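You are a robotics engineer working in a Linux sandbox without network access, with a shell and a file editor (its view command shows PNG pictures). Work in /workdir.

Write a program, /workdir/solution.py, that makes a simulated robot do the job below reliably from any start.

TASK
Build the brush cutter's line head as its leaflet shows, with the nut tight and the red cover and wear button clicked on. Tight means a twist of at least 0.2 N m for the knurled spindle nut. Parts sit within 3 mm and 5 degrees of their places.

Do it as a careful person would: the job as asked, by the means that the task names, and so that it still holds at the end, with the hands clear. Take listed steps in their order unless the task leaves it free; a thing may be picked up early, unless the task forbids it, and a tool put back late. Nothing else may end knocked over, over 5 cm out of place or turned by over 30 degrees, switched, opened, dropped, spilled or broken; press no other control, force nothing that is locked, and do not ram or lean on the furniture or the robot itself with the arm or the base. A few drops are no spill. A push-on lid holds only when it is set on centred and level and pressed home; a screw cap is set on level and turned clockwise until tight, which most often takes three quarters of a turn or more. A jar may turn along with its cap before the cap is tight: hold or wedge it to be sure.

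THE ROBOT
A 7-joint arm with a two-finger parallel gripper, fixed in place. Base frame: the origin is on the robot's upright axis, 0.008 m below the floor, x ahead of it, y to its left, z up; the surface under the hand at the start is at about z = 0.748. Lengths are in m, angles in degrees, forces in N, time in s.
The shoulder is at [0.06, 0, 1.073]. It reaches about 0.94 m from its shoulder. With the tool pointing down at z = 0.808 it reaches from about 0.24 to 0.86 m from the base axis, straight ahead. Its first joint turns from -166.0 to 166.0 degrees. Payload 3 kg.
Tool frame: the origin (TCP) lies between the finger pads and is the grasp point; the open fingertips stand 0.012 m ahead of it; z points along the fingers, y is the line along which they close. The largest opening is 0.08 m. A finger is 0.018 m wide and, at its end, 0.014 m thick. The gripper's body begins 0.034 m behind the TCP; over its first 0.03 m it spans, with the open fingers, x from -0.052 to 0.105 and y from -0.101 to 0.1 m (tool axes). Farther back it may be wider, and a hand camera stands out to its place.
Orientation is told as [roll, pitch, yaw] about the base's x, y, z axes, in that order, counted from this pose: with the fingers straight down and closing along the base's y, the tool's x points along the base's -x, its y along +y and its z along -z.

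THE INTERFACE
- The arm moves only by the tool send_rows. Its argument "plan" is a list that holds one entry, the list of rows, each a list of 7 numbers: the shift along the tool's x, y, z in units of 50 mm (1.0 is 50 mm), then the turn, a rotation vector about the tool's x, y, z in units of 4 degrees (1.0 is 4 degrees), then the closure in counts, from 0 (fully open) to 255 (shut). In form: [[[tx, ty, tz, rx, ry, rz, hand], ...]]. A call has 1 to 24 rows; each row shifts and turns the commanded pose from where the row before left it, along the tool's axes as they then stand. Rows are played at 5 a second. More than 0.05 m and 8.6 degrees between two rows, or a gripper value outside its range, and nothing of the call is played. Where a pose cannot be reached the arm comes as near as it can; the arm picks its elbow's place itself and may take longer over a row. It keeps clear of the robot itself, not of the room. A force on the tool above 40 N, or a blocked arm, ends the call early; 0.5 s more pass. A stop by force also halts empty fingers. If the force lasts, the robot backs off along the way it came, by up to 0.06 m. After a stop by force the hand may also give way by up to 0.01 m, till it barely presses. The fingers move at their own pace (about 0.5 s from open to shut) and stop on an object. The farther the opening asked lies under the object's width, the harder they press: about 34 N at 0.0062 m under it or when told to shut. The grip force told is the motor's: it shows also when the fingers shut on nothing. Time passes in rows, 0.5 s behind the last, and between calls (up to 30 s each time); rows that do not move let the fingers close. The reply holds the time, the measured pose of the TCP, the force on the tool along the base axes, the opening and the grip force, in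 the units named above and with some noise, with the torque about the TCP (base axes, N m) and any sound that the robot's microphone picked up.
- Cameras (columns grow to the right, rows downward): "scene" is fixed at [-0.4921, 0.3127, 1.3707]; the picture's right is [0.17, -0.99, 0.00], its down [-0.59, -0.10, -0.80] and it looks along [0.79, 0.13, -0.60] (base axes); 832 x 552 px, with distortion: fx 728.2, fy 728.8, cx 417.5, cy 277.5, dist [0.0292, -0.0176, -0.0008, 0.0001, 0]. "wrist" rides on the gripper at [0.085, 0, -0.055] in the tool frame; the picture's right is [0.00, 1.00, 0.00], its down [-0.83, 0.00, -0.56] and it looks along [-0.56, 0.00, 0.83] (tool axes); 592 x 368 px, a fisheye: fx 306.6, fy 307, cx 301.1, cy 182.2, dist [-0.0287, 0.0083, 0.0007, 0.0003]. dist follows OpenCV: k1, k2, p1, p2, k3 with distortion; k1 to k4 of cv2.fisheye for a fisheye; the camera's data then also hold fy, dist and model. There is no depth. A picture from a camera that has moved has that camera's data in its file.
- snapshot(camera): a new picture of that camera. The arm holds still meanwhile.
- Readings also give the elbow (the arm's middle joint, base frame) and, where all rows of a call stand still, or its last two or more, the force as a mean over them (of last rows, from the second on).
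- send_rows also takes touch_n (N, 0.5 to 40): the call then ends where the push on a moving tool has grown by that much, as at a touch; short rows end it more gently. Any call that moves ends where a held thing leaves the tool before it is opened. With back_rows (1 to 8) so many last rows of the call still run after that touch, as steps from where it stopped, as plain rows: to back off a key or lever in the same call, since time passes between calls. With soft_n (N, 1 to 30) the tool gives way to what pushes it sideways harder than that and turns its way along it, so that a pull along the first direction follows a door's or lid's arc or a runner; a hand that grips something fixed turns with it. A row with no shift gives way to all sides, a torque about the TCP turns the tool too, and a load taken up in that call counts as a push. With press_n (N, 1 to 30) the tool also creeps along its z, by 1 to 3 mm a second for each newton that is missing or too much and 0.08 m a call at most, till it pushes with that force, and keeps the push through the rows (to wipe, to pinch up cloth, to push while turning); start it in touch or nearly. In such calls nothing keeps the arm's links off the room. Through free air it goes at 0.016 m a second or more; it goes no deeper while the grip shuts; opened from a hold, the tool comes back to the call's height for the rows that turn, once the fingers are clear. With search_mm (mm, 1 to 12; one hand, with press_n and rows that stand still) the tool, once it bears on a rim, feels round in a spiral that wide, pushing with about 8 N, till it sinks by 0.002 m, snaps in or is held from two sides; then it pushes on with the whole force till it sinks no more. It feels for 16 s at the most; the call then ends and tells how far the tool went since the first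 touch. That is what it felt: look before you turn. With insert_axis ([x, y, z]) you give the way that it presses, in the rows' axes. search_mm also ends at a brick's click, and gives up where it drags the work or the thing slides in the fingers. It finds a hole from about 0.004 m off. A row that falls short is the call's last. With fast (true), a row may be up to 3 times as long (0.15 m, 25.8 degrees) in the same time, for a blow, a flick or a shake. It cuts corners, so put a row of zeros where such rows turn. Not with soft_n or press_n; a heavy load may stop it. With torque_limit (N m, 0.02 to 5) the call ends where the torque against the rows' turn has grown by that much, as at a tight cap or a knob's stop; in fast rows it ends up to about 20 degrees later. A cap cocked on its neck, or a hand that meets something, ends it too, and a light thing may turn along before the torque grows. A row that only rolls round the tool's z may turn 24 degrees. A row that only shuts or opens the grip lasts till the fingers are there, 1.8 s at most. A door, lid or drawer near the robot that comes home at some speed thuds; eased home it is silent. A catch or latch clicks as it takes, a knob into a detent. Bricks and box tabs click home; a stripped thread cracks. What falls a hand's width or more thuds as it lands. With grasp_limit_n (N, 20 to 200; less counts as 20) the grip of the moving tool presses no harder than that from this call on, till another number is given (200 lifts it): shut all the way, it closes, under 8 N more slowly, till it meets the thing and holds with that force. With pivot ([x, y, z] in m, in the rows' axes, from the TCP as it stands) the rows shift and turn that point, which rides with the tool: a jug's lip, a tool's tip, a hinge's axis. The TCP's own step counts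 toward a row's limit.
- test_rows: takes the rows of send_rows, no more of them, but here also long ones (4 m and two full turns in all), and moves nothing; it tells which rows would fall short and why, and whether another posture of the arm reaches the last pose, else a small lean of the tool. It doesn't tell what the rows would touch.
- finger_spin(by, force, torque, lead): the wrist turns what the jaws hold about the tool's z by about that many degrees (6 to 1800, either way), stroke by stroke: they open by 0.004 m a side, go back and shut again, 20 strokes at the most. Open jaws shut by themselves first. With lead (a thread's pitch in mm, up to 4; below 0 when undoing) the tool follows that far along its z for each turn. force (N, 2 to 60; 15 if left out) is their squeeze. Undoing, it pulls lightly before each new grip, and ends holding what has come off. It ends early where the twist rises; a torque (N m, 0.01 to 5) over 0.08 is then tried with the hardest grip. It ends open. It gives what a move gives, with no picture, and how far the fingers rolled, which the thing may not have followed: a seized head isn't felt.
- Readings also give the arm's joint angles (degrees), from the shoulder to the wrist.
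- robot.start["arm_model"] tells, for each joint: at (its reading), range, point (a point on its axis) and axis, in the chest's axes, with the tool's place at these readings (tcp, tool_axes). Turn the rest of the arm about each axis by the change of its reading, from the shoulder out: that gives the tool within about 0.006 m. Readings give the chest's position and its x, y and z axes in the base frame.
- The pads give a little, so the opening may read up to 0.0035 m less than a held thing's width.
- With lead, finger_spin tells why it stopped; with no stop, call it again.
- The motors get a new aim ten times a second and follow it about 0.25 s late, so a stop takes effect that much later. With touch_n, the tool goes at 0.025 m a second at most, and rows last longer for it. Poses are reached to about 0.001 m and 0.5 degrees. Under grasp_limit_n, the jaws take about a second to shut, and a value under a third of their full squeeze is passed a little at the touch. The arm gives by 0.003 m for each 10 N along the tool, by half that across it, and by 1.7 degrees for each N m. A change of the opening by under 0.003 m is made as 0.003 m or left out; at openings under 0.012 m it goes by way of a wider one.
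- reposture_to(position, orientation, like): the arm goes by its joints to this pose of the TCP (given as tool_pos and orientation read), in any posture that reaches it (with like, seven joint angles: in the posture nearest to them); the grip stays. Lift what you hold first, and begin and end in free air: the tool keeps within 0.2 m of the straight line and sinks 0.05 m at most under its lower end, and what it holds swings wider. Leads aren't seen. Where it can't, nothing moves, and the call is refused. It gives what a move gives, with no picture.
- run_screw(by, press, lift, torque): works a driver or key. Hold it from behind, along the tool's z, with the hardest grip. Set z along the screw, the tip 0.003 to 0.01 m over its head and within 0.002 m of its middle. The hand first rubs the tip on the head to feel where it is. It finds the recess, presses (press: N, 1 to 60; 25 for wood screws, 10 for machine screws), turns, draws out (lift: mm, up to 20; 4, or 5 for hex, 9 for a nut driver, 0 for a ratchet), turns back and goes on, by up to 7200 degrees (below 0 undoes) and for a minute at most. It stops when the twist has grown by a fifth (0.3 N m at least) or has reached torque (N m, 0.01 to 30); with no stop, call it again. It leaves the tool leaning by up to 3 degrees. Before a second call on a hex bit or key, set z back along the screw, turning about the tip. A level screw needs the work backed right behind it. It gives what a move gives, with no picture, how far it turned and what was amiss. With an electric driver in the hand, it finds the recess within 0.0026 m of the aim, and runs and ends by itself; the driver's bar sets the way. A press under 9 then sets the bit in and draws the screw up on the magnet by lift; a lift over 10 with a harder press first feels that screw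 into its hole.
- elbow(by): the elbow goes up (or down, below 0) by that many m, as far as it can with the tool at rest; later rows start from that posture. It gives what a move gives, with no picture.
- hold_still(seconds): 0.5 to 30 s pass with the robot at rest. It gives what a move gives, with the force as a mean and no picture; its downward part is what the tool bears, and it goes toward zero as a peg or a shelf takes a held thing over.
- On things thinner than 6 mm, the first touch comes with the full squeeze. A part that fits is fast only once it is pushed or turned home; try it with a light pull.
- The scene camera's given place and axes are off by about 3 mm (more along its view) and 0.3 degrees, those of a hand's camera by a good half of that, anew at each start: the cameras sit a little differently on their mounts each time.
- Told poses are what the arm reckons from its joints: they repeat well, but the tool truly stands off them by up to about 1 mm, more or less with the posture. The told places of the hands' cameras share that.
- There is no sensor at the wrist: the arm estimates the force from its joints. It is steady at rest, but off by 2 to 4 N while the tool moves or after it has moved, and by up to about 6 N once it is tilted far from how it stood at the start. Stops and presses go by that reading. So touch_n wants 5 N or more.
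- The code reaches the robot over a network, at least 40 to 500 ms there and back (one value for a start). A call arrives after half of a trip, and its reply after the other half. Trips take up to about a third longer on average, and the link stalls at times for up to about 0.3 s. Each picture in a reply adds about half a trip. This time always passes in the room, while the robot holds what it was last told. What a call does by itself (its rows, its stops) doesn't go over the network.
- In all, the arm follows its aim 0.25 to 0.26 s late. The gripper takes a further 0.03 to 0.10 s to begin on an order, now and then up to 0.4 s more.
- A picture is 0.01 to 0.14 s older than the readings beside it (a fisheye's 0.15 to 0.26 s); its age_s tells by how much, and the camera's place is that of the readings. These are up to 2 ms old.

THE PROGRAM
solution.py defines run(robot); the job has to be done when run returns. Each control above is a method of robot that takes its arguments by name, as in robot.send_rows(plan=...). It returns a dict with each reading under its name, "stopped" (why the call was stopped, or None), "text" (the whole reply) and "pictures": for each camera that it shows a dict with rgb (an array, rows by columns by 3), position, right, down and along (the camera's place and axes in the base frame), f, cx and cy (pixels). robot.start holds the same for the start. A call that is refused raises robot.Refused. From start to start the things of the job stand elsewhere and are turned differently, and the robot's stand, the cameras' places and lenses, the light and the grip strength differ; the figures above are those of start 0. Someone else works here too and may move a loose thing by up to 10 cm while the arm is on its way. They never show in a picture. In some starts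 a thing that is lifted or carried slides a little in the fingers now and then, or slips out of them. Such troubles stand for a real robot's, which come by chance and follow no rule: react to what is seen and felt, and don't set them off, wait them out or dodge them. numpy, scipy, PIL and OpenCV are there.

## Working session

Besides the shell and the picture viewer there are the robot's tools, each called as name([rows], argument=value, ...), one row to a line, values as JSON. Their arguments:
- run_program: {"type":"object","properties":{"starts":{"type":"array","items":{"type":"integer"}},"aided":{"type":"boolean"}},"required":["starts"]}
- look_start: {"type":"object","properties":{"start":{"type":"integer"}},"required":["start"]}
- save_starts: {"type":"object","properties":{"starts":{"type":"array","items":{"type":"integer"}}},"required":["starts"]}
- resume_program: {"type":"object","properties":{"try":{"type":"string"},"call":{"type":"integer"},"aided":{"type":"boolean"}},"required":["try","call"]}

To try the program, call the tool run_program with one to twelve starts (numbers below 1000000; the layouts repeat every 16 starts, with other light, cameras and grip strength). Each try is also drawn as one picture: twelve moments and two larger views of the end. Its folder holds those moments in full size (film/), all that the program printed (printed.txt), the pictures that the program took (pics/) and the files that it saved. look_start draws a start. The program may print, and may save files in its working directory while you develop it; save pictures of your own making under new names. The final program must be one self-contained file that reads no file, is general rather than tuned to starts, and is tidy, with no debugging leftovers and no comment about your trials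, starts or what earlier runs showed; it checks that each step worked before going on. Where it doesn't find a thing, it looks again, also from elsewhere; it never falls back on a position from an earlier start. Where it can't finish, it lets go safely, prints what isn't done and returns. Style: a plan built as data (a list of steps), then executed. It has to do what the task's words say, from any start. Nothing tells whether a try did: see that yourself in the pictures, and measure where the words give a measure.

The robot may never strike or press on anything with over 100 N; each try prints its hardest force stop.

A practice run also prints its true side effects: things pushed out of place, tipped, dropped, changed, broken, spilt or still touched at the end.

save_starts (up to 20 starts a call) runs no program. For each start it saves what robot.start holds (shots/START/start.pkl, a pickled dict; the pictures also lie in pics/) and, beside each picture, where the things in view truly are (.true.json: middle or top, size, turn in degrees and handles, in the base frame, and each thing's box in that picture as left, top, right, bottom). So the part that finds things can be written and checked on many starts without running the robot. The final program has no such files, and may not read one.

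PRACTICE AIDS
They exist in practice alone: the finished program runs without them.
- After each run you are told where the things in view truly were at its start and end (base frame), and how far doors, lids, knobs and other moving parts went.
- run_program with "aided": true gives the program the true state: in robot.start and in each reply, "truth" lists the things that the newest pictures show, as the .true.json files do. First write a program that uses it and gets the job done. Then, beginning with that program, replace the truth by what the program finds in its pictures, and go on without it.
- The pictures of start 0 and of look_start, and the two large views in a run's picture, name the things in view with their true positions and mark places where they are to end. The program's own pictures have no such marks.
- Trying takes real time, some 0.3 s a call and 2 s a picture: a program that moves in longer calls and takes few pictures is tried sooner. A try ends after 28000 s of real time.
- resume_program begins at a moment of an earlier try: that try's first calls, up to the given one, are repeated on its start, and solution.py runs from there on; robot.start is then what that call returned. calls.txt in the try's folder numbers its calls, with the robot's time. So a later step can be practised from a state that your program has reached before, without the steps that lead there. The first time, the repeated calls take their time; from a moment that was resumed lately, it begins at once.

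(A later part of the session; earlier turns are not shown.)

```bash
cd /workdir && cat src/40_arm.py src/50_room.py
```

```text
# ---------------------------------------------------------------- the arm

FINGERS_DOWN = np.diag([-1.0, 1.0, -1.0])
FINGERTIP = 12.0
WIDEST = 80.0
CAMERA_AT = np.array([85.0, 0.0, -55.0])
CAMERA_ALONG = np.array([-0.56, 0.0, 0.828])
GIVE_PER_NEWTON = 0.33


def tool_axes(yaw, lean=0.0):
    """Fingers down with the camera facing along yaw; a lean swings the fingers that way too."""
    return turn(UP * yaw) @ turn((0, -lean, 0)) @ FINGERS_DOWN


def swing_and_yaw(axes):
    """Splits the tool's axes into a yaw and the level rotation vector that then leans it."""
    normal = np.cross(-UP, axes[:, 2])
    swing = unit(normal) * np.degrees(np.arctan2(length(normal), -axes[2, 2]))
    return swing, Pose(R=turn(-swing) @ axes @ FINGERS_DOWN).yaw


def fingers(gap):
    """The two fingers in the tool's frame."""
    return Shape([prism for side in (-1, 1) for prism in (
        Prism(-8, FINGERTIP + 0.5, hx=10, hy=8, y=side * (gap / 2 + 7.5)),
        Prism(-20, -8, hx=10, hy=10, y=side * (gap / 2 + 13)),
        Prism(-40, -20, hx=12, hy=16, y=side * (gap / 2 + 15)))], spacing=20)


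def lattice(xs, ys, zs):
    return np.stack(np.meshgrid(xs, ys, zs), axis=-1).reshape(-1, 3)


HAND_BODY = np.vstack(
    [lattice(xs, np.linspace(-102, 102, 30), z) for xs, z in (((-16, -5, 5, 16), -35), ((-19, 19), (-50, -70, -95)))]
    + [lattice(x, (-16, -8, 0, 8, 16), z) for x, z in (((-30, -41), -46), (-52, (-46, -59, -72, -85)))]
    + [lattice(x, (-13, -4, 4, 13), z) for x, z in ((55, -78), (74, -69), (82, -61), (91, -53), (98, -62), (106, -73))]
    + [lattice((-25, 25), (-104, 104), -140)]
    + [(r * np.cos(a), r * np.sin(a), z) for r, z in ((47, -110), (55, -165), (70, -230)) for a in np.radians(range(0, 360, 15))])

WRIST_JOINT = np.vstack([lattice(x + 68 * np.cos(a), np.arange(-60, 136, 13), z + 68 * np.sin(a))
                         for x, z in ((0, 0), (-70, 15)) for a in np.radians(range(-180, 61, 12))])


def hand_points(gap):
    """Points on the outside of fingers, gripper, camera and wrist, in the tool's frame."""
    profile = ((0, 12), (5, 12), (10, 12), (14, 12), (15, 4), (16, -5), (18, -12), (21, -18), (24, -24), (27, -30))
    return np.vstack([HAND_BODY] + [lattice((-9, -3, 3, 9), (gap / 2 + y, -gap / 2 - y), z) for y, z in profile])


class Arm:
    """Moves the tool between poses, and keeps track of both the commanded pose (aim) and the measured one."""

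    def __init__(self, robot):
        self.robot = robot
        model = robot.start["arm_model"]
        joints, tcp, last_axis = 1000 * np.array(model["point"]), 1000 * np.array(model["tcp"]), np.array(model["axis"][6])
        self.shoulder = 1000 * np.array(robot.start["chest position"]) + joints[1]
        self.stretch = length(joints[3] - joints[1]) + length(joints[5] - joints[3])
        self.tool_length = float((tcp - joints[5]) @ last_axis)
        self.wrist_offset = length(np.cross(tcp - joints[5], last_axis))
        self.twist_range = (15 - model["range"][6][1], -15 - model["range"][6][0])
        self.clicked = False
        self.read(robot.start)
        self.aim, self.opening = self.pose, WIDEST

    def read(self, reply):
        self.reply = reply
        axes = Rotation.from_euler("xyz", reply["orientation"], degrees=True).as_matrix() @ FINGERS_DOWN
        self.pose = Pose(1000 * np.array(reply["tool_pos"]), axes)
        self.gap = 1000 * reply["finger_gap"]
        self.force = np.array(reply.get("mean force", reply["force"]))
        self.clicked |= any("heard" in line and ("click" in line or "snap" in line) for line in reply["text"].splitlines())

    def outward(self, point):
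        return heading(point - self.shoulder)

    def twist(self, pose):
        """The tool's yaw against the outward direction, which the last joint has to make up."""
        middle = np.mean(self.twist_range)
        return wrap(swing_and_yaw(pose.R)[1] - self.outward(pose.p) - middle) + middle

    def wrist(self, pose):
        """The joint at the forearm's end, which stands off the tool's axis toward the shoulder and turns about its own y."""
        along = pose.R[:, 2]
        back = pose.p - self.tool_length * along
        axis = unit(np.cross(along, self.shoulder - back))
        forward = unit(np.cross(axis, UP))
        return Pose(back + self.wrist_offset * np.cross(axis, along), np.c_[forward, axis, np.cross(forward, axis)])

    def wrist_points(self, pose):
        """Points round that joint. It may sink as the elbow follows a sideways lean; at full stretch it has no such play."""
        wrist = self.wrist(pose)
        return wrist.apply(WRIST_JOINT) - UP * min(0.5 * wrist.tilt, 4 * max(self.spare_reach(pose), 0) - 23)

    def outline(self, poses, carried):
        """Points on what the tool carries and on the forearm's end, with the tool in each of the poses."""
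        return np.vstack([pose.apply(carried) for pose in poses] + [self.wrist_points(pose) for pose in poses if pose.tilt < 175])

    def spare_reach(self, pose):
        return self.stretch - length(self.wrist(pose).p - self.shoulder)

    def strain(self, pose):
        """By how many degrees the tool leans outward farther than the wrist bends without the elbow's help."""
        out = (pose.p - self.shoulder)[:2]
        return max(np.degrees(np.arcsin(pose.R[:2, 2] @ out / length(out))) - (length(out) - 270) / 8, 0)

    def reaches(self, pose, strain=0.0):
        return (self.spare_reach(pose) > 0.5 and self.strain(pose) <= strain
                and self.twist_range[0] <= self.twist(pose) <= self.twist_range[1])

    def between(self, start, end, step):
        """Poses on the straight way from start to end, each within a row of the one before."""
        (swing0, yaw0), (swing1, _) = swing_and_yaw(start.R), swing_and_yaw(end.R)
        yaw_by = self.twist(end) - self.twist(start) + wrap(self.outward(end.p) - self.outward(start.p))
        count = int(np.ceil(max(length(end.p - start.p) / step, np.hypot(yaw_by, length(swing1 - swing0)) / 7.5, 1)))
        return [Pose(start.p + t * (end.p - start.p), turn(swing0 + t * (swing1 - swing0)) @ tool_axes(yaw0 + t * yaw_by))
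                for t in np.arange(1, count + 1) / count]

    def rows(self, poses):
        steps = [a.inverse() @ b for a, b in zip([self.aim, *poses], poses)]
        closure = round(255 * (1 - self.opening / WIDEST))
        return [[*(step.p / 50).tolist(), *(turn_of(step.R) / 4).tolist(), closure] for step in steps]

    def way(self, stations, step):
        return [pose for a, b in zip([self.aim, *stations], stations) for pose in self.between(a, b, step)]

    def can_follow(self, *stations):
        """Asks the robot whether its joints allow the way through these poses."""
        poses = self.way(stations, 60)
        return "fall short" not in self.robot.test_rows(plan=[self.rows(poses[::-1 - len(poses) // 24][::-1])])["text"]

    def play(self, poses, **options):
        """Sends the poses as rows. Returns why the robot stopped early, or None."""
        for first in range(0, len(poses), 24):
            batch = poses[first:first + 24]
            self.read(self.robot.send_rows(plan=[self.rows(batch)], **options))
            self.aim, stopped = batch[-1], self.reply["stopped"]
            if stopped or "press_n" in options:
                self.recover_aim()
            if stopped and "left the tool" in stopped:
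                raise Trouble("it slipped out of the fingers")
            if stopped:
                return stopped
        return None

    def recover_aim(self):
        """Works out the commanded pose after a call that changed it by itself."""
        if "now the measured one" in self.reply["text"]:
            self.aim = self.pose
            return
        near = length((self.aim.p - self.pose.p)[:2]) < 1.2
        level = self.pose.p[2] - GIVE_PER_NEWTON * max(self.force[2] - 2, 0)
        aligned = length(turn_of(self.aim.R.T @ self.pose.R)) < 2
        self.aim = Pose([*(self.aim if near else self.pose).p[:2], level], (self.aim if aligned else self.pose).R)

    def move(self, *stations, step=45.0):
        """Moves through free air by way of the given poses. Returns whether it got there."""
        poses = self.way(stations, step)
        stopped = self.play(poses + poses[-1:])
        miss = np.r_[self.pose.p - self.aim.p, turn_of(self.pose.R @ self.aim.R.T)]
        self.aim = self.aim.nudged(miss * (0.3 if length(miss) < 1.5 else 1))
        if stopped:
            raise Trouble("the arm met something on its way")
        return length(miss) < 3

    def feel(self, shift, force=6.0, step=1.5):
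        """Moves straight until the tool meets something. Returns whether it did."""
        poses = self.between(self.aim, self.aim.shifted(shift), step)
        return bool(self.play(poses[:-24], touch_n=force) or self.play(poses[-24:], touch_n=force))

    def roll(self, angle, step=24.0):
        """Turns the tool about its own axis, clockwise as seen along the fingers."""
        count = int(np.ceil(abs(angle) / step))
        if self.play([self.aim @ Pose(R=turn(UP * angle * k / count)) for k in range(1, count + 1)]):
            raise Trouble("the hand was stopped as it turned")

    def open_to(self, opening):
        self.opening = float(np.clip(opening, 0, WIDEST))
        self.play([self.aim])


# ---------------------------------------------------------------- the bench

WORK_AREA = ((-400, -280), (450, 320))
WALL_BEHIND = 380.0


def box_distance(points, low, high):
    beyond = np.maximum(np.array(low) - points, points - np.array(high))
    return np.linalg.norm(np.maximum(beyond, 0), axis=-1) + np.minimum(beyond.max(axis=-1), 0)


def ring_distance(points, middle, inner, outer, top):
    radial = np.linalg.norm(points[:, :2] - middle[:2], axis=1)
    return box_distance(np.c_[radial, points[:, 2]], (inner, 0), (outer, top))


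def part_distance(points, shape, pose):
    """Distances to the upright cylinder round a part; the standing housing counts as hollow."""
    outline, middle = pose.apply(shape.rims), shape.middle(pose)
    radius, top = np.linalg.norm((outline - middle)[:, :2], axis=1).max(), outline[:, 2].max()
    if shape is HOUSING and pose.tilt < 5:
        return np.minimum(ring_distance(points, middle, radius - 3, radius, top), ring_distance(points, middle, -radius, radius, pose.p[2]))
    return ring_distance(points, middle, -radius, radius, top)


class Bench:
    """What is known of the things on the bench, and how much room they leave."""

    def __init__(self):
        self.head = None
        self.leaflet = None
        self.fitted = {}
        self.last_seen = {}
        self.forget_loose()

    def forget_loose(self):
        self.loose, self.clutter = {}, KDTree(np.zeros((0, 2)))

    @property
    def level(self):
        return self.head.p[2]

    def in_work_area(self, point):
        return box_distance(self.head.local(point)[:2], *WORK_AREA) < 0

    def inner_places(self):
        """A grid of places in front of the leaflet, well within the area on which the parts are laid out."""
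        return self.head.apply(lattice(range(-240, 241, 20), range(-160, 81, 20), 0))

    def parts(self, without=None):
        return [(part.shape, pose) for part, pose in (self.loose | self.fitted).items() if part is not without]

    def screens(self, without=None):
        """What may hide a part from the camera."""
        return [(GEAR_HEAD, self.head), (LEAFLET, self.leaflet), *self.parts(without)]

    def known_distances(self, points, without=None):
        """How far each point is from the nearest of leaflet, wall behind it, gear head and parts."""
        on_head = self.head.local(points)
        stand = self.leaflet @ LEAFLET_SLOPE.inverse()
        distances = [np.maximum(box_distance(stand.local(points), (-210, 0, -50), (210, 195, 262)), self.leaflet.local(points)[:, 2]) - 5,
                     WALL_BEHIND - on_head[:, 1],
                     box_distance(on_head, (-56, -41, 0), (56, 99, 6)),
                     box_distance(np.abs(on_head - (0, 28.6, 0)), (40, 54, 0), (50, 64, 11)),
                     box_distance(on_head, (-25, 0, 0), (25, 102, 47)),
                     ring_distance(points, self.head.p, -25, 25, self.level + 50),
                     ring_distance(points, self.head.p, -8, 8, self.level + GEAR_HEAD.height)]
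        distances += [part_distance(points, shape, pose) for shape, pose in self.parts(without)]
        return np.min(distances, axis=0)

    def distances(self, points, without=None):
        """How far each point is from the nearest thing of any kind."""
        beside = np.minimum(self.clutter.query(points[:, :2])[0], 999)
        return np.minimum(self.known_distances(points, without), box_distance(np.c_[beside, points[:, 2] - self.level], (-3, 0), (3, 40)))

    def room(self, points, without=None):
        return float(self.distances(points, without).min())

    def note_clutter(self, places):
        """Keeps those of the places that no known thing accounts for, to stay clear of them."""
        self.clutter = KDTree(np.vstack([self.clutter.data, places[self.distances(places + 3 * UP) > 25, :2]]))

    def note_part(self, part, pose):
        """Keeps a part that was found, in place of the clutter that it may have been taken for."""
        places = self.clutter.data
        self.clutter = KDTree(places[np.linalg.norm(places - part.shape.middle(pose)[:2], axis=1) > part.shape.radius + 25])
        self.loose[part] = pose
```

```bash
cd /workdir && cat src/80_fit.py; cat build.sh mk.sh lg.sh; cat dev/x7.py dev/x12.py dev/t27.py dev/ed.py
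```

```text
# ---------------------------------------------------------------- fitting

THREAD_PITCH = 1.25
STROKE = 240.0
STROKE_END = -100.0
TIGHT = 0.2


@dataclass(frozen=True)
class Fitting:
    """One picture of the leaflet: a part, and the height of its foot over the bench once it is fitted.

    The part first meets the work with its foot at `entry`. In the fingers it may stop up to `slack` over
    its seat; `fasten`, if any, then brings it home. An eyelet's seat lies `aside` of the spindle.
    """
    part: Part
    height: float
    entry: float
    slack: float
    fasten: object = None
    aside: float = 0.0


class Fitter(Handler):
    """Puts the parts on the gear head."""

    def seat_of(self, fitting):
        """The eyelets' seats go with the housing, which has some play on the spindle."""
        bench = self.bench
        base = bench.fitted.get(SPOOL_HOUSING, bench.head) if fitting.aside else bench.head
        return Pose([*base.apply((fitting.aside, 0, 0))[:2], bench.level + fitting.height], base.R)

    def keep_in_reach(self, fitting):
        """Moves the part aside if, by its turn, the growing line head would make it hard to take."""
        for _ in range(4):
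            if self.would_be_blocked(fitting):
                self.lay_ready(fitting.part, self.seat_of(fitting))

    def would_be_blocked(self, fitting):
        bench, pose, fitted = self.bench, self.locate(fitting.part), self.bench.fitted
        bench.fitted = {earlier.part: self.seat_of(earlier) for earlier in LEAFLET_ORDER[:LEAFLET_ORDER.index(fitting)]}
        cost = least_cost(self.useful_grasps(fitting.part, pose, self.seat_of(fitting)))
        bench.fitted = fitted
        return cost > 45

    def fit(self, fitting):
        """Brings the part to its seat, unless a mishap has left it there; then fastens it and looks whether it sits right."""
        part, seat = fitting.part, self.seat_of(fitting)
        if not self.is_left_on_seat(fitting, seat):
            self.fetch(part, seat)
            self.set_on(fitting, seat)
        elif fitting.fasten:
            grasp = min(grasps(part, self.bench.loose[part], 0), key=lambda grasp: abs(self.arm.twist(grasp.tool)))
            if not self.take(part, replace(grasp, opening=part.width + 8)):
                raise Trouble("it has moved")
        if fitting.fasten:
            fitting.fasten(self, seat)
        self.let_go(part.width + 7, 45)
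        self.check(fitting)

    def is_left_on_seat(self, fitting, seat):
        last_seen = self.bench.last_seen.get(fitting.part)
        pose = last_seen is not None and length((last_seen - seat.p)[:2]) < 25 and self.look_on_seat(fitting)
        return pose and length((pose.p - seat.p)[:2]) < 2.5 and pose.p[2] - seat.p[2] < (fitting.slack if fitting.fasten else 2.5)

    def height_over(self, seat):
        return (self.arm.pose @ self.hold.pose).p[2] - seat.p[2]

    def over_seat(self, seat, height):
        options = self.seatings(self.hold.part, self.hold.pose, seat)
        if not options:
            raise Trouble("it sits in the fingers so that it cannot be fitted")
        return options[0].tool.shifted((height - HOVER) * UP)

    def set_on(self, fitting, seat):
        """Lowers the held part on its seat. While it lands on a rim, it is dabbed on at the likeliest place that is left."""
        arm, lead = self.arm, fitting.entry - fitting.height
        self.carry(self.over_seat(seat, lead + 14))
        self.check_hold()
        seated, places = self.over_seat(seat, 0), grid(3, 0.15)
        chances, height = (2 + (places ** 2).sum(axis=1)) ** -3.0, lead + 2.5
        arm.clicked = False
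        for _ in range(70):
            place = places[chances.argmax()]
            arm.move(seated.shifted(place + (height + 1.5) * UP))
            arm.feel(-(height + 5.5) * UP)
            height = self.height_over(seat)
            if height < fitting.slack:
                return
            for tried, certainty in (((arm.pose @ self.hold.pose).p - seat.p, 0.9), (place, 0.5)):
                chances *= 1 - certainty * np.exp(-((places - tried)[:, :2] ** 2).sum(axis=1) / 0.25)
        raise Trouble("it does not go down on its seat")

    def screw_down(self, seat):
        """Starts the nut on its thread, then runs it down, stroke by stroke, until the wrist feels that it is tight."""
        arm, to_go = self.arm, max(self.height_over(seat), 0)
        strokes = int(np.ceil(to_go / THREAD_PITCH * 360 / STROKE))
        level, lowest = arm.pose.p[2] - 0.8, arm.pose.p[2] - to_go
        axis = (arm.pose @ self.hold.pose).p[:2]
        arm.roll(max(arm.twist(arm.aim) - STROKE_END, 1), step=12)
        self.forget_hold()
        for stroke in range(strokes + 6):
            arm.open_to(SPINDLE_NUT.width + 7)
            arm.roll(arm.twist(arm.aim) - STROKE_END - STROKE)
            arm.move(Pose([*axis, max(level, lowest)], tool_axes(arm.outward(seat.p) + STROKE_END + STROKE)))
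            if stroke >= strokes and self.greatest_twist() > TIGHT:
                return
            self.grip_nut()
            arm.roll(arm.twist(arm.aim) - STROKE_END)
            level -= THREAD_PITCH * STROKE / 360
        raise Trouble("it does not get tight")

    def grip_nut(self):
        self.arm.open_to(0)
        if abs(self.arm.gap - SPINDLE_NUT.width) > 2.5:
            raise Trouble("it has come off the stud")

    def greatest_twist(self):
        """Turns slowly, first with open fingers and then gripping. Returns the most twist that gripping added, in N m."""
        arm, twists = self.arm, []
        for count in range(34):
            if count == 12:
                self.grip_nut()
            arm.roll(2)
            twists.append(arm.reply["ft_torque"][2])
        return np.convolve(twists[12:], np.ones(4) / 4, "valid").max() - np.mean(twists[2:12])

    def press_home(self, seat):
        """Presses straight down until the part has clicked."""
        arm = self.arm
        for _ in range(3):
            arm.play([arm.aim] * 15, press_n=30)
            arm.move(arm.pose)
            if arm.clicked:
                return
        raise Trouble("it does not click")

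    def push_home(self, seat):
        """Lets go of the button and presses it in with the shut fingers."""
        arm = self.arm
        self.let_go(WEAR_BUTTON.width + 8, 22)
        arm.open_to(0)
        arm.feel(-20 * UP)
        self.press_home(seat)
        arm.move(arm.aim.shifted(10 * UP))

    def look_on_seat(self, fitting):
        """Looks from two sides for the part on or over its seat. Returns its pose, or None."""
        bench, part, seat = self.bench, fitting.part, self.seat_of(fitting)
        self.arm.opening = WIDEST
        views = [self.look_at(part.shape.middle(seat), 150, yaw, bench.screens(part)) for yaw in (45, -45)]
        shifts = stacked(grid(3, 0.5), np.arange(-2, fitting.entry - fitting.height + 2))
        score, pose = fit_near(part.shape, seat, views, shifts, LEVEL, range(-12, 13, 2))
        bench.fitted.pop(part, None)
        bench.loose.pop(part, None)
        if part.margin(score, pose) > 0:
            bench.loose[part] = pose
        return bench.loose.get(part)

    def check(self, fitting):
        """Makes sure that the part is seen to sit on its seat."""
        seat, pose = self.seat_of(fitting), self.look_on_seat(fitting)
        if not pose:
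            raise Trouble("it is not to be seen on its seat")
        rims = fitting.part.shape.rims
        if np.linalg.norm(pose.apply(rims) - seat.apply(rims), axis=1).mean() > 2.9:
            raise Trouble("it does not sit right")
        self.bench.fitted[fitting.part] = self.bench.loose.pop(fitting.part)

    def free_hand(self):
        """Puts down what the fingers still hold, and lifts them clear."""
        arm, hold = self.arm, self.hold
        if hold and arm.opening == 0 and arm.gap > 2:
            try:
                arm.move(self.within_reach(arm.aim.shifted(45 * UP)), step=10)
                self.put_down(settled(hold.part, arm.pose @ hold.pose).R)
                return
            except Trouble as trouble:
                print(f"Putting down the {hold.part.name}: {trouble}.")
            if self.hold and arm.gap > 2:
                arm.feel((self.bench.level - arm.aim.p[2]) * UP, step=4)
        self.let_go(arm.gap + 6, 45)


# ---------------------------------------------------------------- the plan

@dataclass(frozen=True)
class Step:
    words: str
    action: object
    arguments: tuple = ()
    tries: int = 2
    needed: bool = True


LEAFLET_ORDER = [
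    Fitting(GRASS_CUP, height=50, entry=81, slack=1.7),
    Fitting(DRIVE_PLATE, height=53, entry=81, slack=10),
    Fitting(SPOOL_HOUSING, height=64.5, entry=81, slack=2.5),
    Fitting(SPINDLE_NUT, height=69, entry=101, slack=8.7, fasten=Fitter.screw_down),
    Fitting(FIRST_EYELET, height=80.5, entry=101, slack=5, aside=-44.25),
    Fitting(SECOND_EYELET, height=80.5, entry=101, slack=5, aside=44.25),
    Fitting(BUMP_SPRING, height=84, entry=101, slack=2.5),
    Fitting(LINE_SPOOL, height=69, entry=107, slack=3),
    Fitting(BUMP_KNOB, height=97, entry=107, slack=3),
    Fitting(SPOOL_COVER, height=95, entry=125, slack=4.5, fasten=Fitter.press_home),
    Fitting(WEAR_BUTTON, height=119, entry=125, slack=4.5, fasten=Fitter.push_home),
]
FIND_PARTS = Step("find the parts", Fitter.survey)
FREE_HAND = Step("take the hand clear", Fitter.free_hand)


def build_plan():
    fits = [Step(f"fit the {fitting.part.name}", Fitter.fit, (fitting,), tries=7) for fitting in LEAFLET_ORDER]
    precautions = [Step(f"keep the {fitting.part.name} in reach", Fitter.keep_in_reach, (fitting,), tries=3, needed=False)
                   for fitting in LEAFLET_ORDER]
    return [
        Step("find the gear head", Fitter.sight_gear_head),
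        Step("measure the gear head", Fitter.measure_gear_head),
        FIND_PARTS,
        *fits[:2],
        *precautions[3:],
        *fits[2:4],
        Step("check the housing under the tight nut", Fitter.check, (LEAFLET_ORDER[2],)),
        *fits[4:],
        FREE_HAND,
    ]


def attempt(fitter, step):
    """Tries the step once. Returns whether it worked."""
    try:
        step.action(fitter, *step.arguments)
        return True
    except (Trouble, fitter.robot.Refused) as trouble:
        print(f"Trying to {step.words}: {trouble}.")
        return False


def carry_out(fitter, step):
    """Does the step, starting it over after a mishap. Returns whether the plan can go on."""
    for count in range(step.tries):
        if count and count % 2 == 0:
            attempt(fitter, FIND_PARTS)
        if attempt(fitter, step):
            return True
        attempt(fitter, FREE_HAND)
    return not step.needed


def run(robot):
    fitter, plan = Fitter(robot), build_plan()
    while plan and carry_out(fitter, plan[0]):
        plan.pop(0)
    print(f"Not done: {', '.join(step.words for step in plan if step.needed)}." if plan else "The line head is built.")
cd /workdir; cat src/*.py > dev/lib.py
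cd /workdir; cat src/*.py > dev/lib.py; cat dev/lib.py dev/spy.py "$@" > solution.py; python3 -m py_compile solution.py; python3 dev/names.py dev/lib.py all
# brief log of a run
sed -n '/^head/,$p' /workdir/runs/$1/log.txt | grep -v -E '^#[0-9]+ [0-9]+s  plan=[0-9]+ (touch_n=[0-9.]+ )?\[.* g [0-9.]+ [0-9]+( stopped in row [0-9]+: touch)?$' | grep -v -E '^#[0-9]+ (pic|test_rows.*every row is in reach)' | cut -c1-420
TN = dict(CUP='grass cup', PLATE='drive plate', HOUSING='spool housing', EYELET='line eyelet', SPRING='bump spring', SPOOL='wound line spool', KNOB='bump knob', NUT='knurled spindle nut', COVER='spool cover', BUTTON='wear button')
def true_of(w, part, near):
    T = [t for t in (getattr(w.robot, 'truth', None) or []) if t['name'] == TN[shape_name(part.shape)]]
    return min(T, key=lambda t: length(np.array(t['centre']) * 1000 - near), default=None)
def hook(cls, name, after=None, before=None):
    f = getattr(cls, name)
    def g(s, *a, **k):
        if before: before(s, *a, **k)
        r = f(s, *a, **k)
        if after: after(s, r, *a, **k)
        return r
    setattr(cls, name, g)
def _slip(s, r, view):
    h = s.hold; m = h.part.shape.middle(s.arm.pose @ h.pose); t = true_of(s, h.part, m)
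    note('  slip' if h.bias.any() else '  bias', view.picture['k'], '%.2f' % r[0], r[1], 'true', t and ((np.array(t['centre']) * 1000 - m) @ s.arm.pose.R).round(1), t and t['tilt'])
hook(Handler, 'slip_in', _slip)
hook(Handler, 'take', before=lambda s, p, g: note('TAKE', p.name, s.bench.head.local(s.bench.loose[p].p).round(), 'tilt %.0f lean %.0f twist %.0f w %.0f cost %.0f' % (s.bench.loose[p].tilt, g.lean, s.arm.twist(g.tool), g.width, g.cost)))
hook(Scout, 'examine', lambda s, r, p, pt: note('EXAMINE', p.name, s.robot.k, s.bench.head.local(pt).round(), '%.2f tilt %.0f' % (r[0], r[1].tilt)))
def _loc(s, p):
    if p not in s.bench.loose: note('SEARCH', p.name)
hook(Scout, 'locate', before=_loc)
def _seat(s, r, f):
    seat = s.seat_of(f); F = FITS[-1]; pose = Pose(F['p'], F['R']); t = true_of(s, f.part, f.part.shape.middle(seat))
    note('INSPECT', f.part.name, '%.2f' % F['score'], seat.local(pose.p), round(wrap(pose.yaw - seat.yaw), 1), 'true', t and (seat.local(np.array(t['centre']) * 1000 - UP * f.part.shape.height / 2).round(1), t['tilt']))
hook(Fitter, 'look_on_seat', _seat)
def _around(s, r, pt):
    for t in s.robot.truth or []:
        if t['name'] in TN.values():
            c = np.array(t['centre']) * 1000
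            if all(length(sh.middle(p) - c) > 5 for sh, p in s.bench.parts()): note('  UNKNOWN', t['name'], s.bench.head.local(c).round(), 'tilt', t['tilt'], 'pic', s.robot.k)
hook(Scout, 'chart_around', _around)
def _free(s):
    if s.hold and s.arm.gap < 2: note('DROP', s.hold.part.name, s.bench.head.local((s.arm.pose @ s.hold.pose).p).round())
hook(Fitter, 'free_hand', before=_free)
_print = print
def print(*a, **k):
    _print(*a, **k)
    if 'file' not in k: note('SAY', *a)
hook(Scout, 'measure_gear_head', lambda s, r: note('head', s.bench.head.p, round(s.bench.head.yaw, 1), s.mount))
_last = [None]
def _over(s, r, seat):
    if _last[0] != s.robot.n: note('  over %.1f' % r, seat.local((s.arm.pose @ s.hold.pose).p)[:2])
    _last[0] = s.robot.n
hook(Fitter, 'height_over', _over)
hook(Fitter, 'greatest_twist', lambda s, r: note('  twist %.2f' % r))
_run = run
def run(robot):
    try: _run(Spy(robot))
    except Exception: note(traceback.format_exc()); print('CRASH')
    dump()
MODEL={'at': [94.02, -22.81, 13.48, 145.3, 6.2, 57.03, 103.18], 'range': [[-164.0, 164.0], [-99.0, 99.0], [-164.0, 164.0], [6.0, 174.0], [-164.0, 164.0], [-33.0, 179.0], [-209.0, 119.0]], 'point': [[0.06, 0.0, 0.0], [0.06, 0.0, 0.0], [0.0686, -0.1222, 0.2913], [0.0442, -0.0498, 0.3224], [-0.0477, 0.3056, 0.1826], [-0.0477, 0.3056, 0.1826], [-0.0677, 0.3914, 0.0757]], 'axis': [[0.0, 0.0, 1.0], [-0.9975, -0.0701, 0.0], [0.0272, -0.3867, 0.9218], [-0.955, -0.2825, -0.0903], [-0.1905, 0.8176, -0.5433], [-0.974, -0.2267, 0.0003], [-0.0006, 0.001, -1.0]], 'slides': [False, False, False, False, False, False, False], 'tcp': [-0.0678, 0.3915, -0.0243], 'tool_axes': [[-1.0, 0.0014, 0.0006], [0.0014, 1.0, 0.001], [-0.0006, 0.001, -1.0]]}

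def run(robot):
    s=Spy(robot); s.start=dict(robot.start,arm_model=MODEL); a=Arm(s); a.opening=49
    pose=Pose.upright((384.3,840.0,749.8)); out=a.outward(pose.p)
    def where():
        s.snapshot(camera='wrist'); return [(t['centre'],t['tilt']) for t in s.truth if t['name']=='wear button']
    def tool(lean,tw,short,tips=1.5):
        r=np.radians(-lean); t=Pose(pose.p+UP*(tips+12*np.cos(r)+9*np.sin(r)),tool_axes(out+tw,lean)); return t.shifted(-short*unit(t.R[:,2]*(1,1,0)))
    for lean,tw,short in ((-34,175,17),(-36,175,15),(-38,176,13),(-40,176,11),(-42,176,10)):
        t=tool(lean,tw,short); a.move(t.shifted(20*UP)); a.feel(-20*UP,force=8,step=2); print(lean,a.pose.p-t.p,'leant' in a.reply['text'],a.reply['joint angles']); hit='leant' in a.reply['text']
        if lean==-38: s.snapshot(camera='scene')
        a.move(t.shifted(20*UP))
        if hit: break
    for lean,tw,short in ((-36,175,15),(-34,175,17)):
        t=tool(lean,tw,short); a.move(t.shifted(20*UP)); a.feel(-20*UP,force=8,step=2); a.open_to(0); print(lean,a.gap,where())
        a.move(t.shifted(20*UP),step=10); print(a.gap,where()); a.feel(-20*UP,force=8,step=2); a.open_to(49); print(where()); a.move(t.shifted(20*UP))
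from t13 import *
N={'grass cup':[GRASS_CUP],'drive plate':[DRIVE_PLATE],'spool housing':[SPOOL_HOUSING],'line eyelet':[FIRST_EYELET,SECOND_EYELET],'bump spring':[BUMP_SPRING],'wound line spool':[LINE_SPOOL],'bump knob':[BUMP_KNOB],'knurled spindle nut':[SPINDLE_NUT],'spool cover':[SPOOL_COVER],'wear button':[WEAR_BUTTON]}
for s in (30,110,126,158,222): print(s,[t['centre'] for t in truth(s) if t['name']=='wear button'])
s=110
f=fake('021_start14',s); b=f.bench; W=Pose.upright((0,0,0),45); b.head=W@b.head; b.leaflet=W@b.leaflet
dz=749.5-b.level; b.head=b.head.shifted(dz*UP); b.leaflet=b.leaflet.shifted(dz*UP); print(b.head.p,b.head.yaw)
for t in truth(s):
    if t['name'] in N: b.loose[next(p for p in N[t['name']] if p not in b.loose)]=Pose.upright([*(1000*np.array(t['centre'][:2])),b.level])
pose=b.loose[WEAR_BUTTON]; t0=time.time(); G=list(f.stretched_grasps(WEAR_BUTTON,pose)); print(time.time()-t0)
for g in G:
    r=f.rated(g,WEAR_BUTTON); H=hand_points(49); P=f.arm.outline([g.tool],H); d=b.distances(P,WEAR_BUTTON); n=len(H); i=d[:n].argmin(); j=n+d[n:].argmin()
    print(g.lean,'tw %.0f short %.1f cost %.0f'%(f.arm.twist(g.tool),length((g.tool.p-pose.p)[:2]),r.cost),'hand',round(d[i],1),H[i],b.head.local(P[i]),'knuckle',round(d[j],1),b.head.local(P[j]))
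def sub(path,a,b):
    path='/workdir/'+path; s=open(path).read(); assert a in s,(path,a); open(path,'w').write(s.replace(a,b))
def cut(path,a,b,new):
    path='/workdir/'+path; s=open(path).read(); i=s.index(a); j=s.index(b,i) if b else len(s); open(path,'w').write(s[:i]+new+s[j:])
```

```bash
cd /workdir && cat dev/t13.py dev/spy.py dev/util.py; cat src/30_find.py; sh lg.sh 035_start108 | head -80
```

```text
from util import *
import lib
def fake(run,s):
    class R: start=pickle.load(open(f'/workdir/shots/{s}/start.pkl','rb'))
    f=Fitter(R); F,_=pickle.load(open(f'/workdir/runs/{run}/fits.pkl','rb'))
    h=[x for x in F if x['shape']=='GEAR_HEAD'][-1]; l=[x for x in F if x['shape']=='LEAFLET'][-1]
    f.bench.head=Pose(h['p'],h['R']); f.bench.leaflet=Pose(l['p'],l['R']); f.arm.can_follow=lambda *a:True
    return f
if __name__=='__main__':
  for s in (): f=fake(f'015_start{s}',s); print(f.bench.head.local(f.bench.leaflet.p),round(f.bench.leaflet.yaw-f.bench.head.yaw), f.bench.head.local(f.arm.shoulder))
  f=fake('015_start2',2); b=f.bench
  cols=[]
  for part,n,lie,yaws in ((FIRST_EYELET,4,STANDING,(0,45)),(FIRST_EYELET,4,ON_SIDE,(0,45)),(BUMP_SPRING,6,ON_SIDE,(0,90)),(WEAR_BUTTON,10,STANDING,(0,))):
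    b.fitted={x.part:f.seat_of(x) for x in LEAFLET_ORDER[2:n]}; rows=[]
    for y in range(150,-100,-15):
        r=''
        for x in range(-105,1,10):
            p=b.head.apply((x,y,0))
            if b.room((p+3*UP)[None])<part.shape.radius-2: r+='#'; continue
            k=0
            for yaw in yaws:
                pose=part.shape.resting(p,b.head.R@turn(UP*yaw)@turn(lie))
                k+=not any(np.isfinite(f.rated(g,part).cost) for rise in (4,0) for lean in LEANS[::-1] for g in grasps(part,pose,lean,rise))
            r+=str(k) if k else '.'
        rows.append(r)
    cols.append(rows)
  for y,*r in zip(range(150,-100,-15),*cols): print('%4d'%y,*r,sep='   ')

import pickle, time, traceback
np.set_printoptions(precision=2, suppress=True, linewidth=170)
LOG = open('log.txt', 'w'); FITS = []; TRUTH = []
def note(*a): print(*a, file=LOG, flush=True)
class Spy:
    def __init__(s, r): s.r = r; s.start = r.start; s.Refused = r.Refused; s.n = 0; s.k = 0
    def __getattr__(s, name):
        def call(**kw):
            l = getattr(s.r, name)(**kw); s.n += 1
            o = {k: (len(v[0]) if k == 'plan' else v) for k, v in kw.items()}
            if 'tool_pos' in l:
                extra = [x for x in l['text'].split('\n') if x.split(':')[0] not in ('clock','tool_pos','orientation','force','mean force','ft_torque','finger_gap','gripper_force','joint angles','elbow','chest position','chest axes',"joints allow a turn about the tool's z of")]
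                extra = [x.replace("the force on the tool changed by as much as was asked; the commanded pose now lies on the row's line, as far along as the tool got", 'touch') for x in extra]
                extra = [x.split(' (the readings')[0] for x in extra if not x.startswith('stops so far')]
                note('#%d %.0fs' % (s.n, l['clock']), name if name != 'send_rows' else '', ' '.join('%s=%s' % x for x in o.items()), (np.array(l['tool_pos']) * 1000).round(1).tolist(), l['orientation'], 'F', l['force'], 'Tz', l['ft_torque'][2], 'g %.1f %.0f' % (l['finger_gap'] * 1000, l['gripper_force']), *extra)
            elif name == 'snapshot':
                s.k += 1
                for p in l['pictures'].values(): p['k'] = s.k
                note('#%d pic %d' % (s.n, s.k)); s.truth = l.get('truth'); TRUTH.append((s.k, s.truth))
            else: note('#%d' % s.n, name, l['text'])
            return l
        return call
def shape_name(shape): return next((k for k, v in globals().items() if v is shape), None)
_match = match
def match(shape, pose, views, blur=0.6):
    m = _match(shape, pose, views, blur)
    import sys
    who = sys._getframe(1).f_code.co_name
    FITS.append(dict(shape=shape_name(shape), p=pose.p, R=pose.R, score=m, who=who, views=[(v.picture.get('k', 0), v.pose.p, v.pose.R) for v in views]))
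    return m
def dump():
    pickle.dump((FITS, TRUTH), open('fits.pkl', 'wb'))
import sys,pickle,json,glob,time; sys.path.insert(0,'/workdir/dev')
from lib import *
np.set_printoptions(precision=2,suppress=True,linewidth=170)
SH={'grass cup':CUP,'drive plate':PLATE,'spool housing':HOUSING,'line eyelet':EYELET,'bump spring':SPRING,'wound line spool':SPOOL,'bump knob':KNOB,'knurled spindle nut':NUT,'spool cover':COVER,'wear button':BUTTON,'head':GEAR_HEAD}
def overlay(view,shape,pose,size=360,pad=1.25,text='',dots=True):
    pts,uv,n=view.edges(shape,pose)
    al=view.project(pose.apply(shape.points))
    c=(al.max(0)+al.min(0))/2; h=(al.max(0)-al.min(0)).max()/2*pad; s=size/2/h
    M=np.array([[-s,0,size/2+s*c[0]],[0,-s,size/2+s*c[1]]])
    if view.picture['model']!='fisheye': M=np.array([[s,0,size/2-s*c[0]],[0,s,size/2-s*c[1]]])
    im=cv2.warpAffine(view.rgb[...,::-1].copy(),M,(size,size),flags=cv2.INTER_CUBIC)
    im=(255*(im/255)**.7).astype('uint8')
    if dots:
      for q in uv@M[:,:2].T+M[:,2]: cv2.circle(im,(int(q[0]*16),int(q[1]*16)),12,(255,255,0),-1,cv2.LINE_AA,4)
    cv2.putText(im,text,(3,14),0,.45,(0,0,255),1,cv2.LINE_AA)
    return im
def montage(T,n,path='/workdir/pics/a.png'):
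    T=list(T)+[np.zeros_like(T[0])]*(-len(T)%n)
    cv2.imwrite(path,np.vstack([np.hstack(T[i:i+n]) for i in range(0,len(T),n)]))
def joint(items,mount,reaches=(8,6,4,3,2,2,2),ms=(2,2,2,.2,.2,.2)):
    # items: [shape,pose,views]
    for reach in reaches:
        A=[];b=[];w=[];n=len(items)
        for i,(s,p,V) in enumerate(items):
            for v in V:
                v.remount(mount); r,o,ww=edge_equations(s,p,v,reach)
                a=np.zeros((len(o),6*n+6)); a[:,6*i:6*i+6]=r[:,:6]; a[:,-6:]=r[:,6:]; A.append(a);b.append(o);w.append(ww)
        x=robust_solve(np.vstack(A),np.concatenate(b),np.concatenate(w),reach,[10,10,10,1e-3,1e-3,5]*n+list(ms),np.r_[np.zeros(6*n),mount])
        mount=mount+x[-6:]
        for i,it in enumerate(items): it[1]=it[1].nudged(x[6*i:6*i+6])
    for s,p,V in items:
        for v in V: v.remount(mount)
    return mount
def dims(s,obs,reach=2.5):
    # obs: list of (pose, view); per-edge outward and height offsets
    for pi,pr in enumerate(s.prisms):
        for z,word in ((pr.z0,'foot'),(pr.z1,'top'),(None,'side')):
            if word not in pr.edges: continue
            A=[];b=[];w=[]
            for p,v in obs:
                pts,uv,n=v.edges(s,p)
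                if not len(pts): continue
                q=pts-[pr.x,pr.y,0]; r=np.hypot(q[:,0],q[:,1])
                zz=(abs(q[:,2]-z)<1e-6) if z is not None else (q[:,2]>pr.z0+.1)&(q[:,2]<pr.z1-.1)
                ins=(abs(q[:,0])<pr.hx+1e-6)&(abs(q[:,1])<pr.hy+1e-6)&(r<pr.r+1e-6)
                onr=abs(r-pr.radius(q[:,2]))<1e-6; onx=abs(abs(q[:,0])-pr.hx)<1e-6; ony=abs(abs(q[:,1])-pr.hy)<1e-6
                k=zz&ins&(onr|onx|ony)
                if not k.any(): continue
                D=[q*[1,1,0]/(r[:,None]+1e-9)*onr[:,None],np.sign(q)*[1,0,0]*onx[:,None],np.sign(q)*[0,1,0]*ony[:,None],np.tile(UP,(len(q),1))]
                a=np.array([((v.project(p.apply(pts+.01*d))-uv)*n).sum(1)/.01 for d in D]).T
                o,ww=v.nearest_edges(uv,n,reach); A.append(a[k]);b.append(o[k]);w.append(ww[k])
            if not A: continue
            A,b,w=np.vstack(A),np.concatenate(b),np.concatenate(w)
            x=robust_solve(A,b,w,reach,[2]*4,np.zeros(4)); e=b-A@x
            print('   prism %d %-4s z=%s r=%.1f hx=%.1f hy=%.1f: dr,dx,dy,dz'%(pi,word,z,pr.radius(z or pr.z0),pr.hx%999,pr.hy%999),x,'n',len(b),'w %.2f mad %.2f'%(w.mean(),np.median(abs(e[w>.2])) if (w>.2).any() else -1))
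def truth(s):
    return [t for t in json.load(open(f'/workdir/shots/{s}/pics/000_scene.true.json'))['things'] if t['name'] in SH]
def survey(path):
    d=pickle.load(open(path+'/survey.pkl','rb'))
    b=Bench(); b.head=Pose(*d['head']); b.leaflet=Pose(*d['leaflet'])
    return b,[View(p,d['mount'],[(fingers(80),Pose(pp,R))]) for p,pp,R in d['views']]
# ---------------------------------------------------------------- finding

FIXED = 1e-3
ON_BENCH = (10, 10, FIXED, FIXED, FIXED, 10)
LEVEL = (10, 10, 10, FIXED, FIXED, 10)


def find_gear_head(view, level):
    """The best fit of the gear head to any green patch of the picture, if the bench is at about that level."""
    r, g, b = cv2.split(cv2.GaussianBlur(view.rgb, (0, 0), 1.5).astype(np.float32))
    green = cv2.morphologyEx(((g > 1.2 * r + 5) & (g > 1.1 * b)).astype(np.uint8), cv2.MORPH_CLOSE, np.ones((5, 5)))
    patches = cv2.findContours(green, cv2.RETR_EXTERNAL, cv2.CHAIN_APPROX_SIMPLE)[0]
    best = (0.0, None)
    for patch in sorted(patches, key=cv2.contourArea, reverse=True)[:4]:
        middle = view.onto_level(cv2.minAreaRect(patch)[0], level + 8) - 8 * UP
        if cv2.contourArea(patch) < 200 or length(middle[:2]) > 1000:
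            continue
        guesses = [Pose.upright(middle, yaw) @ Pose((0, -29, 0)) for yaw in range(0, 360, 5)]
        pose = refine(GEAR_HEAD, sweep(GEAR_HEAD, guesses, [view], grid(36, 2.5), 1.3)[1], [view], ON_BENCH)
        best = max(best, (match(GEAR_HEAD, pose, [view]), pose), key=lambda fit: fit[0])
    return best


def find_leaflet(views, head):
    """Fit of the leaflet's card, which leans back behind the gear head; the origin is the middle of its foot."""
    guesses = [head @ Pose.upright((x, 170, 0), yaw) @ LEAFLET_SLOPE for x in (-60, 30, 120) for yaw in range(-30, 31, 2)]
    pose = sweep(LEAFLET, guesses, views, grid(80, 4), 1.8)[1]
    guesses = [pose.nudged(np.r_[0, 0, 0, UP * yaw]) for yaw in np.arange(-3, 3.1, 0.5)]
    pose = refine(LEAFLET, sweep(LEAFLET, guesses, views, grid(16, 1.5), 1.3)[1], views, LEVEL)
    return match(LEAFLET, pose, views, 1.3), pose


def calibrate(views, head, mount, height_spread, reaches):
    """Fits the gear head's pose and the error of the wrist camera's mount together."""
    spread = (10, 10, height_spread, FIXED, FIXED, 5, 1, 1, 1.5, 0.1, 0.1, 0.1)
    for view in views:
        view.remount(mount)
    for reach in reaches:
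        rates, offsets, weights = (np.concatenate(c) for c in zip(*(edge_equations(GEAR_HEAD, head, v, reach) for v in views)))
        step = robust_solve(rates, offsets, weights, reach, spread, np.r_[np.zeros(6), mount])
        head, mount = head.nudged(step[:6]), mount + step[6:]
        for view in views:
            view.remount(mount)
    return head, mount


def nearest_views(views, point, count=2):
    """The closest views that have the point in plain sight."""
    around = point + grid(10, 10)
    return sorted((v for v in views if v.sees(around).all()), key=lambda v: length(v.pose.p - point))[:count]


class Chart:
    """A map of the bench top, made from some views, that tells where there is any detail."""
    CELL = 3.0

    def __init__(self, views, frame, low, high):
        self.views = views
        x, y = np.meshgrid(*(np.arange(a, b, self.CELL) for a, b in zip(low, high)))
        self.places = frame.apply(np.stack([x, y, 0 * x], axis=-1))
        points = self.places + 12 * UP
        total, weights = np.zeros(x.shape), np.full(x.shape, 1e-3)
        for view in views:
            weight = view.sees(points.reshape(-1, 3)).reshape(x.shape) * (300 / np.linalg.norm(points - view.pose.p, axis=2)) ** 4
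            total, weights = total + weight * sample(view.busyness(), view.project(points)), weights + weight
        self.detail = (total / weights).astype(np.float32)

    def spots(self, radius, room):
        """Places where a blob of about that radius stands out, each with its strength from 0 to 1; the strongest first.

        `room` gives the distance of points from the things that are known already.
        """
        size = 0.7 * (radius + 4) / self.CELL
        unknown = room(self.places.reshape(-1, 3) + 3 * UP).reshape(self.detail.shape) > 3
        xx, yy, xy = (ndimage.gaussian_filter(self.detail * unknown, size, order, mode="nearest") for order in ((0, 2), (2, 0), (1, 1)))
        strength = -6 * size ** 2 * ((xx + yy) / 2 + np.hypot((xx - yy) / 2, xy))
        peaks = (strength == ndimage.maximum_filter(strength, int(size) + 2)) & (strength > 0.1)
        return sorted(zip(self.places[peaks], np.minimum(strength[peaks], 1)), key=lambda spot: -spot[1])

    def crowded(self):
        """The places that are taken up by something."""
        return self.places[cv2.GaussianBlur(self.detail, (0, 0), 3) > 0.5]


def fit_resting(shape, lie, place, views, reach):
    """Fits a shape that lies as the rotation vector says, in any direction, within reach of a place."""
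    pixel = length(views[0].pose.p - place) / views[0].picture["f"]
    yaws = range(0, 180, 15) if shape is EYELET or lie[1] % 180 == lie[0] == 0 else range(0, 360, 15)
    plainly_round = shape is not EYELET and len(yaws) == 12
    for guesses, shifts, blur in (((0,) if plainly_round else yaws, grid(reach, max(1.3 * pixel, reach / 22)), 1.0),
                                  ((0,) if plainly_round and not shape.keyed else yaws, grid(3 * pixel, 0.6 * pixel), 0.6)):
        pose = sweep(shape, [shape.resting(place, turn(UP * yaw) @ turn(lie)) for yaw in guesses], views, shifts, blur)[1]
        place = np.array([*shape.middle(pose)[:2], place[2]])
    return refine(shape, pose, views, ON_BENCH, reaches=(3, 2, 2, 2))


def has_colour(part, pose, view):
    colour = view.colour_of(pose.apply(0.6 * part.shape.height * UP), part.shape.radius)
    return bool(np.all((colour > part.colour[0]) & (colour < part.colour[1])))


def find_part(part, lies, chart, room):
    """Fits of the part at the chart's spots, as (score, pose), the likeliest first."""
    fits, shape = [], part.shape
    for place, strength in chart.spots(shape.radius, room)[:16]:
        views = nearest_views(chart.views, place + 10 * UP)
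        if views:
            poses = [fit_resting(shape, lie, place, views, 0.9 * shape.radius + 2) for lie in lies]
            score, pose = max(((match(shape, pose, views), pose) for pose in poses), key=lambda fit: fit[0])
            if room(shape.middle(pose)[None])[0] > 0.5 * shape.radius - 2 and (pose.tipped or has_colour(part, pose, views[0])):
                fits.append((score * (strength if shape.radius < 12 else 1), pose))
    return sorted((fit for fit in fits if fit[0] > 0.25 * part.least_match[fit[1].tipped]), key=lambda fit: -fit[0])


def fit_near(shape, pose, views, shifts, spread, turns):
    """Fits a shape that lies as the pose says, but for one of the shifts and, if that would show, of the turns."""
    turns = turns if shape.keyed or 10 < pose.tilt < 170 else (0,)
    guesses = [pose.nudged(np.r_[0, 0, 0, UP * yaw]) for yaw in turns]
    guesses = [guess.shifted(shape.middle(pose) - shape.middle(guess)) for guess in guesses]
    pose = refine(shape, sweep(shape, guesses, views, shifts, 1.0)[1], views, spread)
    return match(shape, pose, views), pose


def strict_match(shape, pose, views):
    """The match after a small refit to each view, which has to hold for edges of all directions."""
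    refits = [(fit_near(shape, pose, [view], grid(2, 0.4), ON_BENCH, range(-6, 7, 3)), view) for view in views]
    return np.mean([(score, 3 * weakest_match(shape, refit, view)) for (score, refit), view in refits], axis=0).min()


def stacked(shifts, heights):
    return np.vstack([shifts + height * UP for height in heights])


head [613.21 312.55 739.4 ] -47.4 [-1.39  1.09 -2.31  0.01  0.2   0.03]
EXAMINE wear button 17 [ 282. -173.    7.] 0.68 tilt 0
EXAMINE bump spring 19 [ 130. -194.   10.] 0.57 tilt 0
EXAMINE first eyelet 21 [-268. -189.    9.] 0.53 tilt 0
EXAMINE second eyelet 23 [-175. -128.    9.] 0.51 tilt 0
TAKE grass cup [107. -61.  -0.] tilt 0 lean 0 twist 32 w 57 cost 3
  bias 25 0.73 [ 0.49  0.04 -0.31  0.   -0.25  0.  ] true [-0.2 -0.4  0.2] 0
  slip 26 0.58 [-0.67  0.09  0.02 -0.    0.08 -0.  ] true [ 0.2 -0.   0.3] 0
  over -0.2 [-0.12  0.26]
INSPECT grass cup 0.74 [-0.1  -0.02 -0.13] -0.1 true (array([-0.5,  0.1, -0.2]), 0)
TAKE drive plate [-104.  107.    0.] tilt 0 lean 0 twist 38 w 44 cost 15
  bias 30 0.92 [-0.04 -0.03 -0.49  0.    0.07  0.  ] true [-0.3  0.   0.1] 0
  slip 31 0.90 [-0.54 -0.14  0.07 -0.    0.68 -0.  ] true [0.  0.5 0.1] 0
  over 3.9 [-0.38  0.18]
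INSPECT drive plate 0.87 [-0.14 -0.3   1.01] -0.6 true (array([-0.5,  0.1, -0.1]), 0)
TAKE spindle nut [-228.  179.    0.] tilt 0 lean 12 twist -9 w 25 cost 13
SEARCH spindle nut
  UNKNOWN knurled spindle nut [-252.  273.   11.] tilt 0 pic 37
SAY Trying to keep the spindle nut in reach: the fingers cannot get at it.
SAY Trying to keep the spindle nut in reach: the fingers cannot get at it.
EXAMINE spindle nut 45 [-251.  270.   10.] 0.72 tilt 0
EXAMINE wear button 47 [ 288. -170.    7.] 0.70 tilt 0
EXAMINE bump spring 49 [ 130. -194.   10.] 0.57 tilt 0
EXAMINE first eyelet 51 [-268. -189.    9.] 0.50 tilt 0
EXAMINE second eyelet 53 [-176. -128.    9.] 0.51 tilt 0
SAY Trying to keep the spindle nut in reach: the fingers cannot get at it.
TAKE spool housing [-254.  -15.   -0.] tilt 0 lean 0 twist -39 w 4 cost 10
  bias 55 0.77 [-0.77 -0.51  0.49  0.   -0.18 -0.  ] true [ 0.3 -0.4  0.4] 0
  slip 56 0.73 [-0.04 -0.18  0.16  0.    0.45 -0.  ] true [-0.5 -1.1  0.7] 0
  over 0.5 [-0.56  0.02]
INSPECT spool housing 0.82 [ 0.36 -0.41 -0.34] -0.4 true (array([ 0.3, -0.5,  0.1]), 0)
SAY Trying to fit the spindle nut: the fingers cannot get at it.
SAY Trying to fit the spindle nut: the fingers cannot get at it.
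EXAMINE wear button 66 [ 288. -170.    7.] 0.71 tilt 0
EXAMINE bump spring 68 [ 130. -194.   10.] 0.60 tilt 0
EXAMINE first eyelet 70 [-268. -189.    9.] 0.52 tilt 0
EXAMINE second eyelet 72 [-176. -128.    9.] 0.51 tilt 0
SAY Trying to fit the spindle nut: the fingers cannot get at it.
SAY Trying to fit the spindle nut: the fingers cannot get at it.
EXAMINE wear button 80 [ 288. -170.    7.] 0.70 tilt 0
EXAMINE bump spring 82 [ 130. -194.   10.] 0.57 tilt 0
EXAMINE first eyelet 84 [-268. -189.    9.] 0.53 tilt 0
EXAMINE second eyelet 86 [-176. -128.    9.] 0.51 tilt 0
SAY Trying to fit the spindle nut: the fingers cannot get at it.
SAY Trying to fit the spindle nut: the fingers cannot get at it.
EXAMINE wear button 94 [ 289. -170.    7.] 0.70 tilt 0
EXAMINE bump spring 96 [ 131. -194.   10.] 0.59 tilt 0
EXAMINE first eyelet 98 [-268. -189.    9.] 0.53 tilt 0
EXAMINE second eyelet 100 [-175. -128.    9.] 0.52 tilt 0
SAY Trying to fit the spindle nut: the fingers cannot get at it.
SAY Not done: fit the spindle nut, check the housing under the tight nut, fit the first eyelet, fit the second eyelet, fit the bump spring, fit the line spool, fit the bump knob, fit the spool cover, fit the wear button, take the hand clear.
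```

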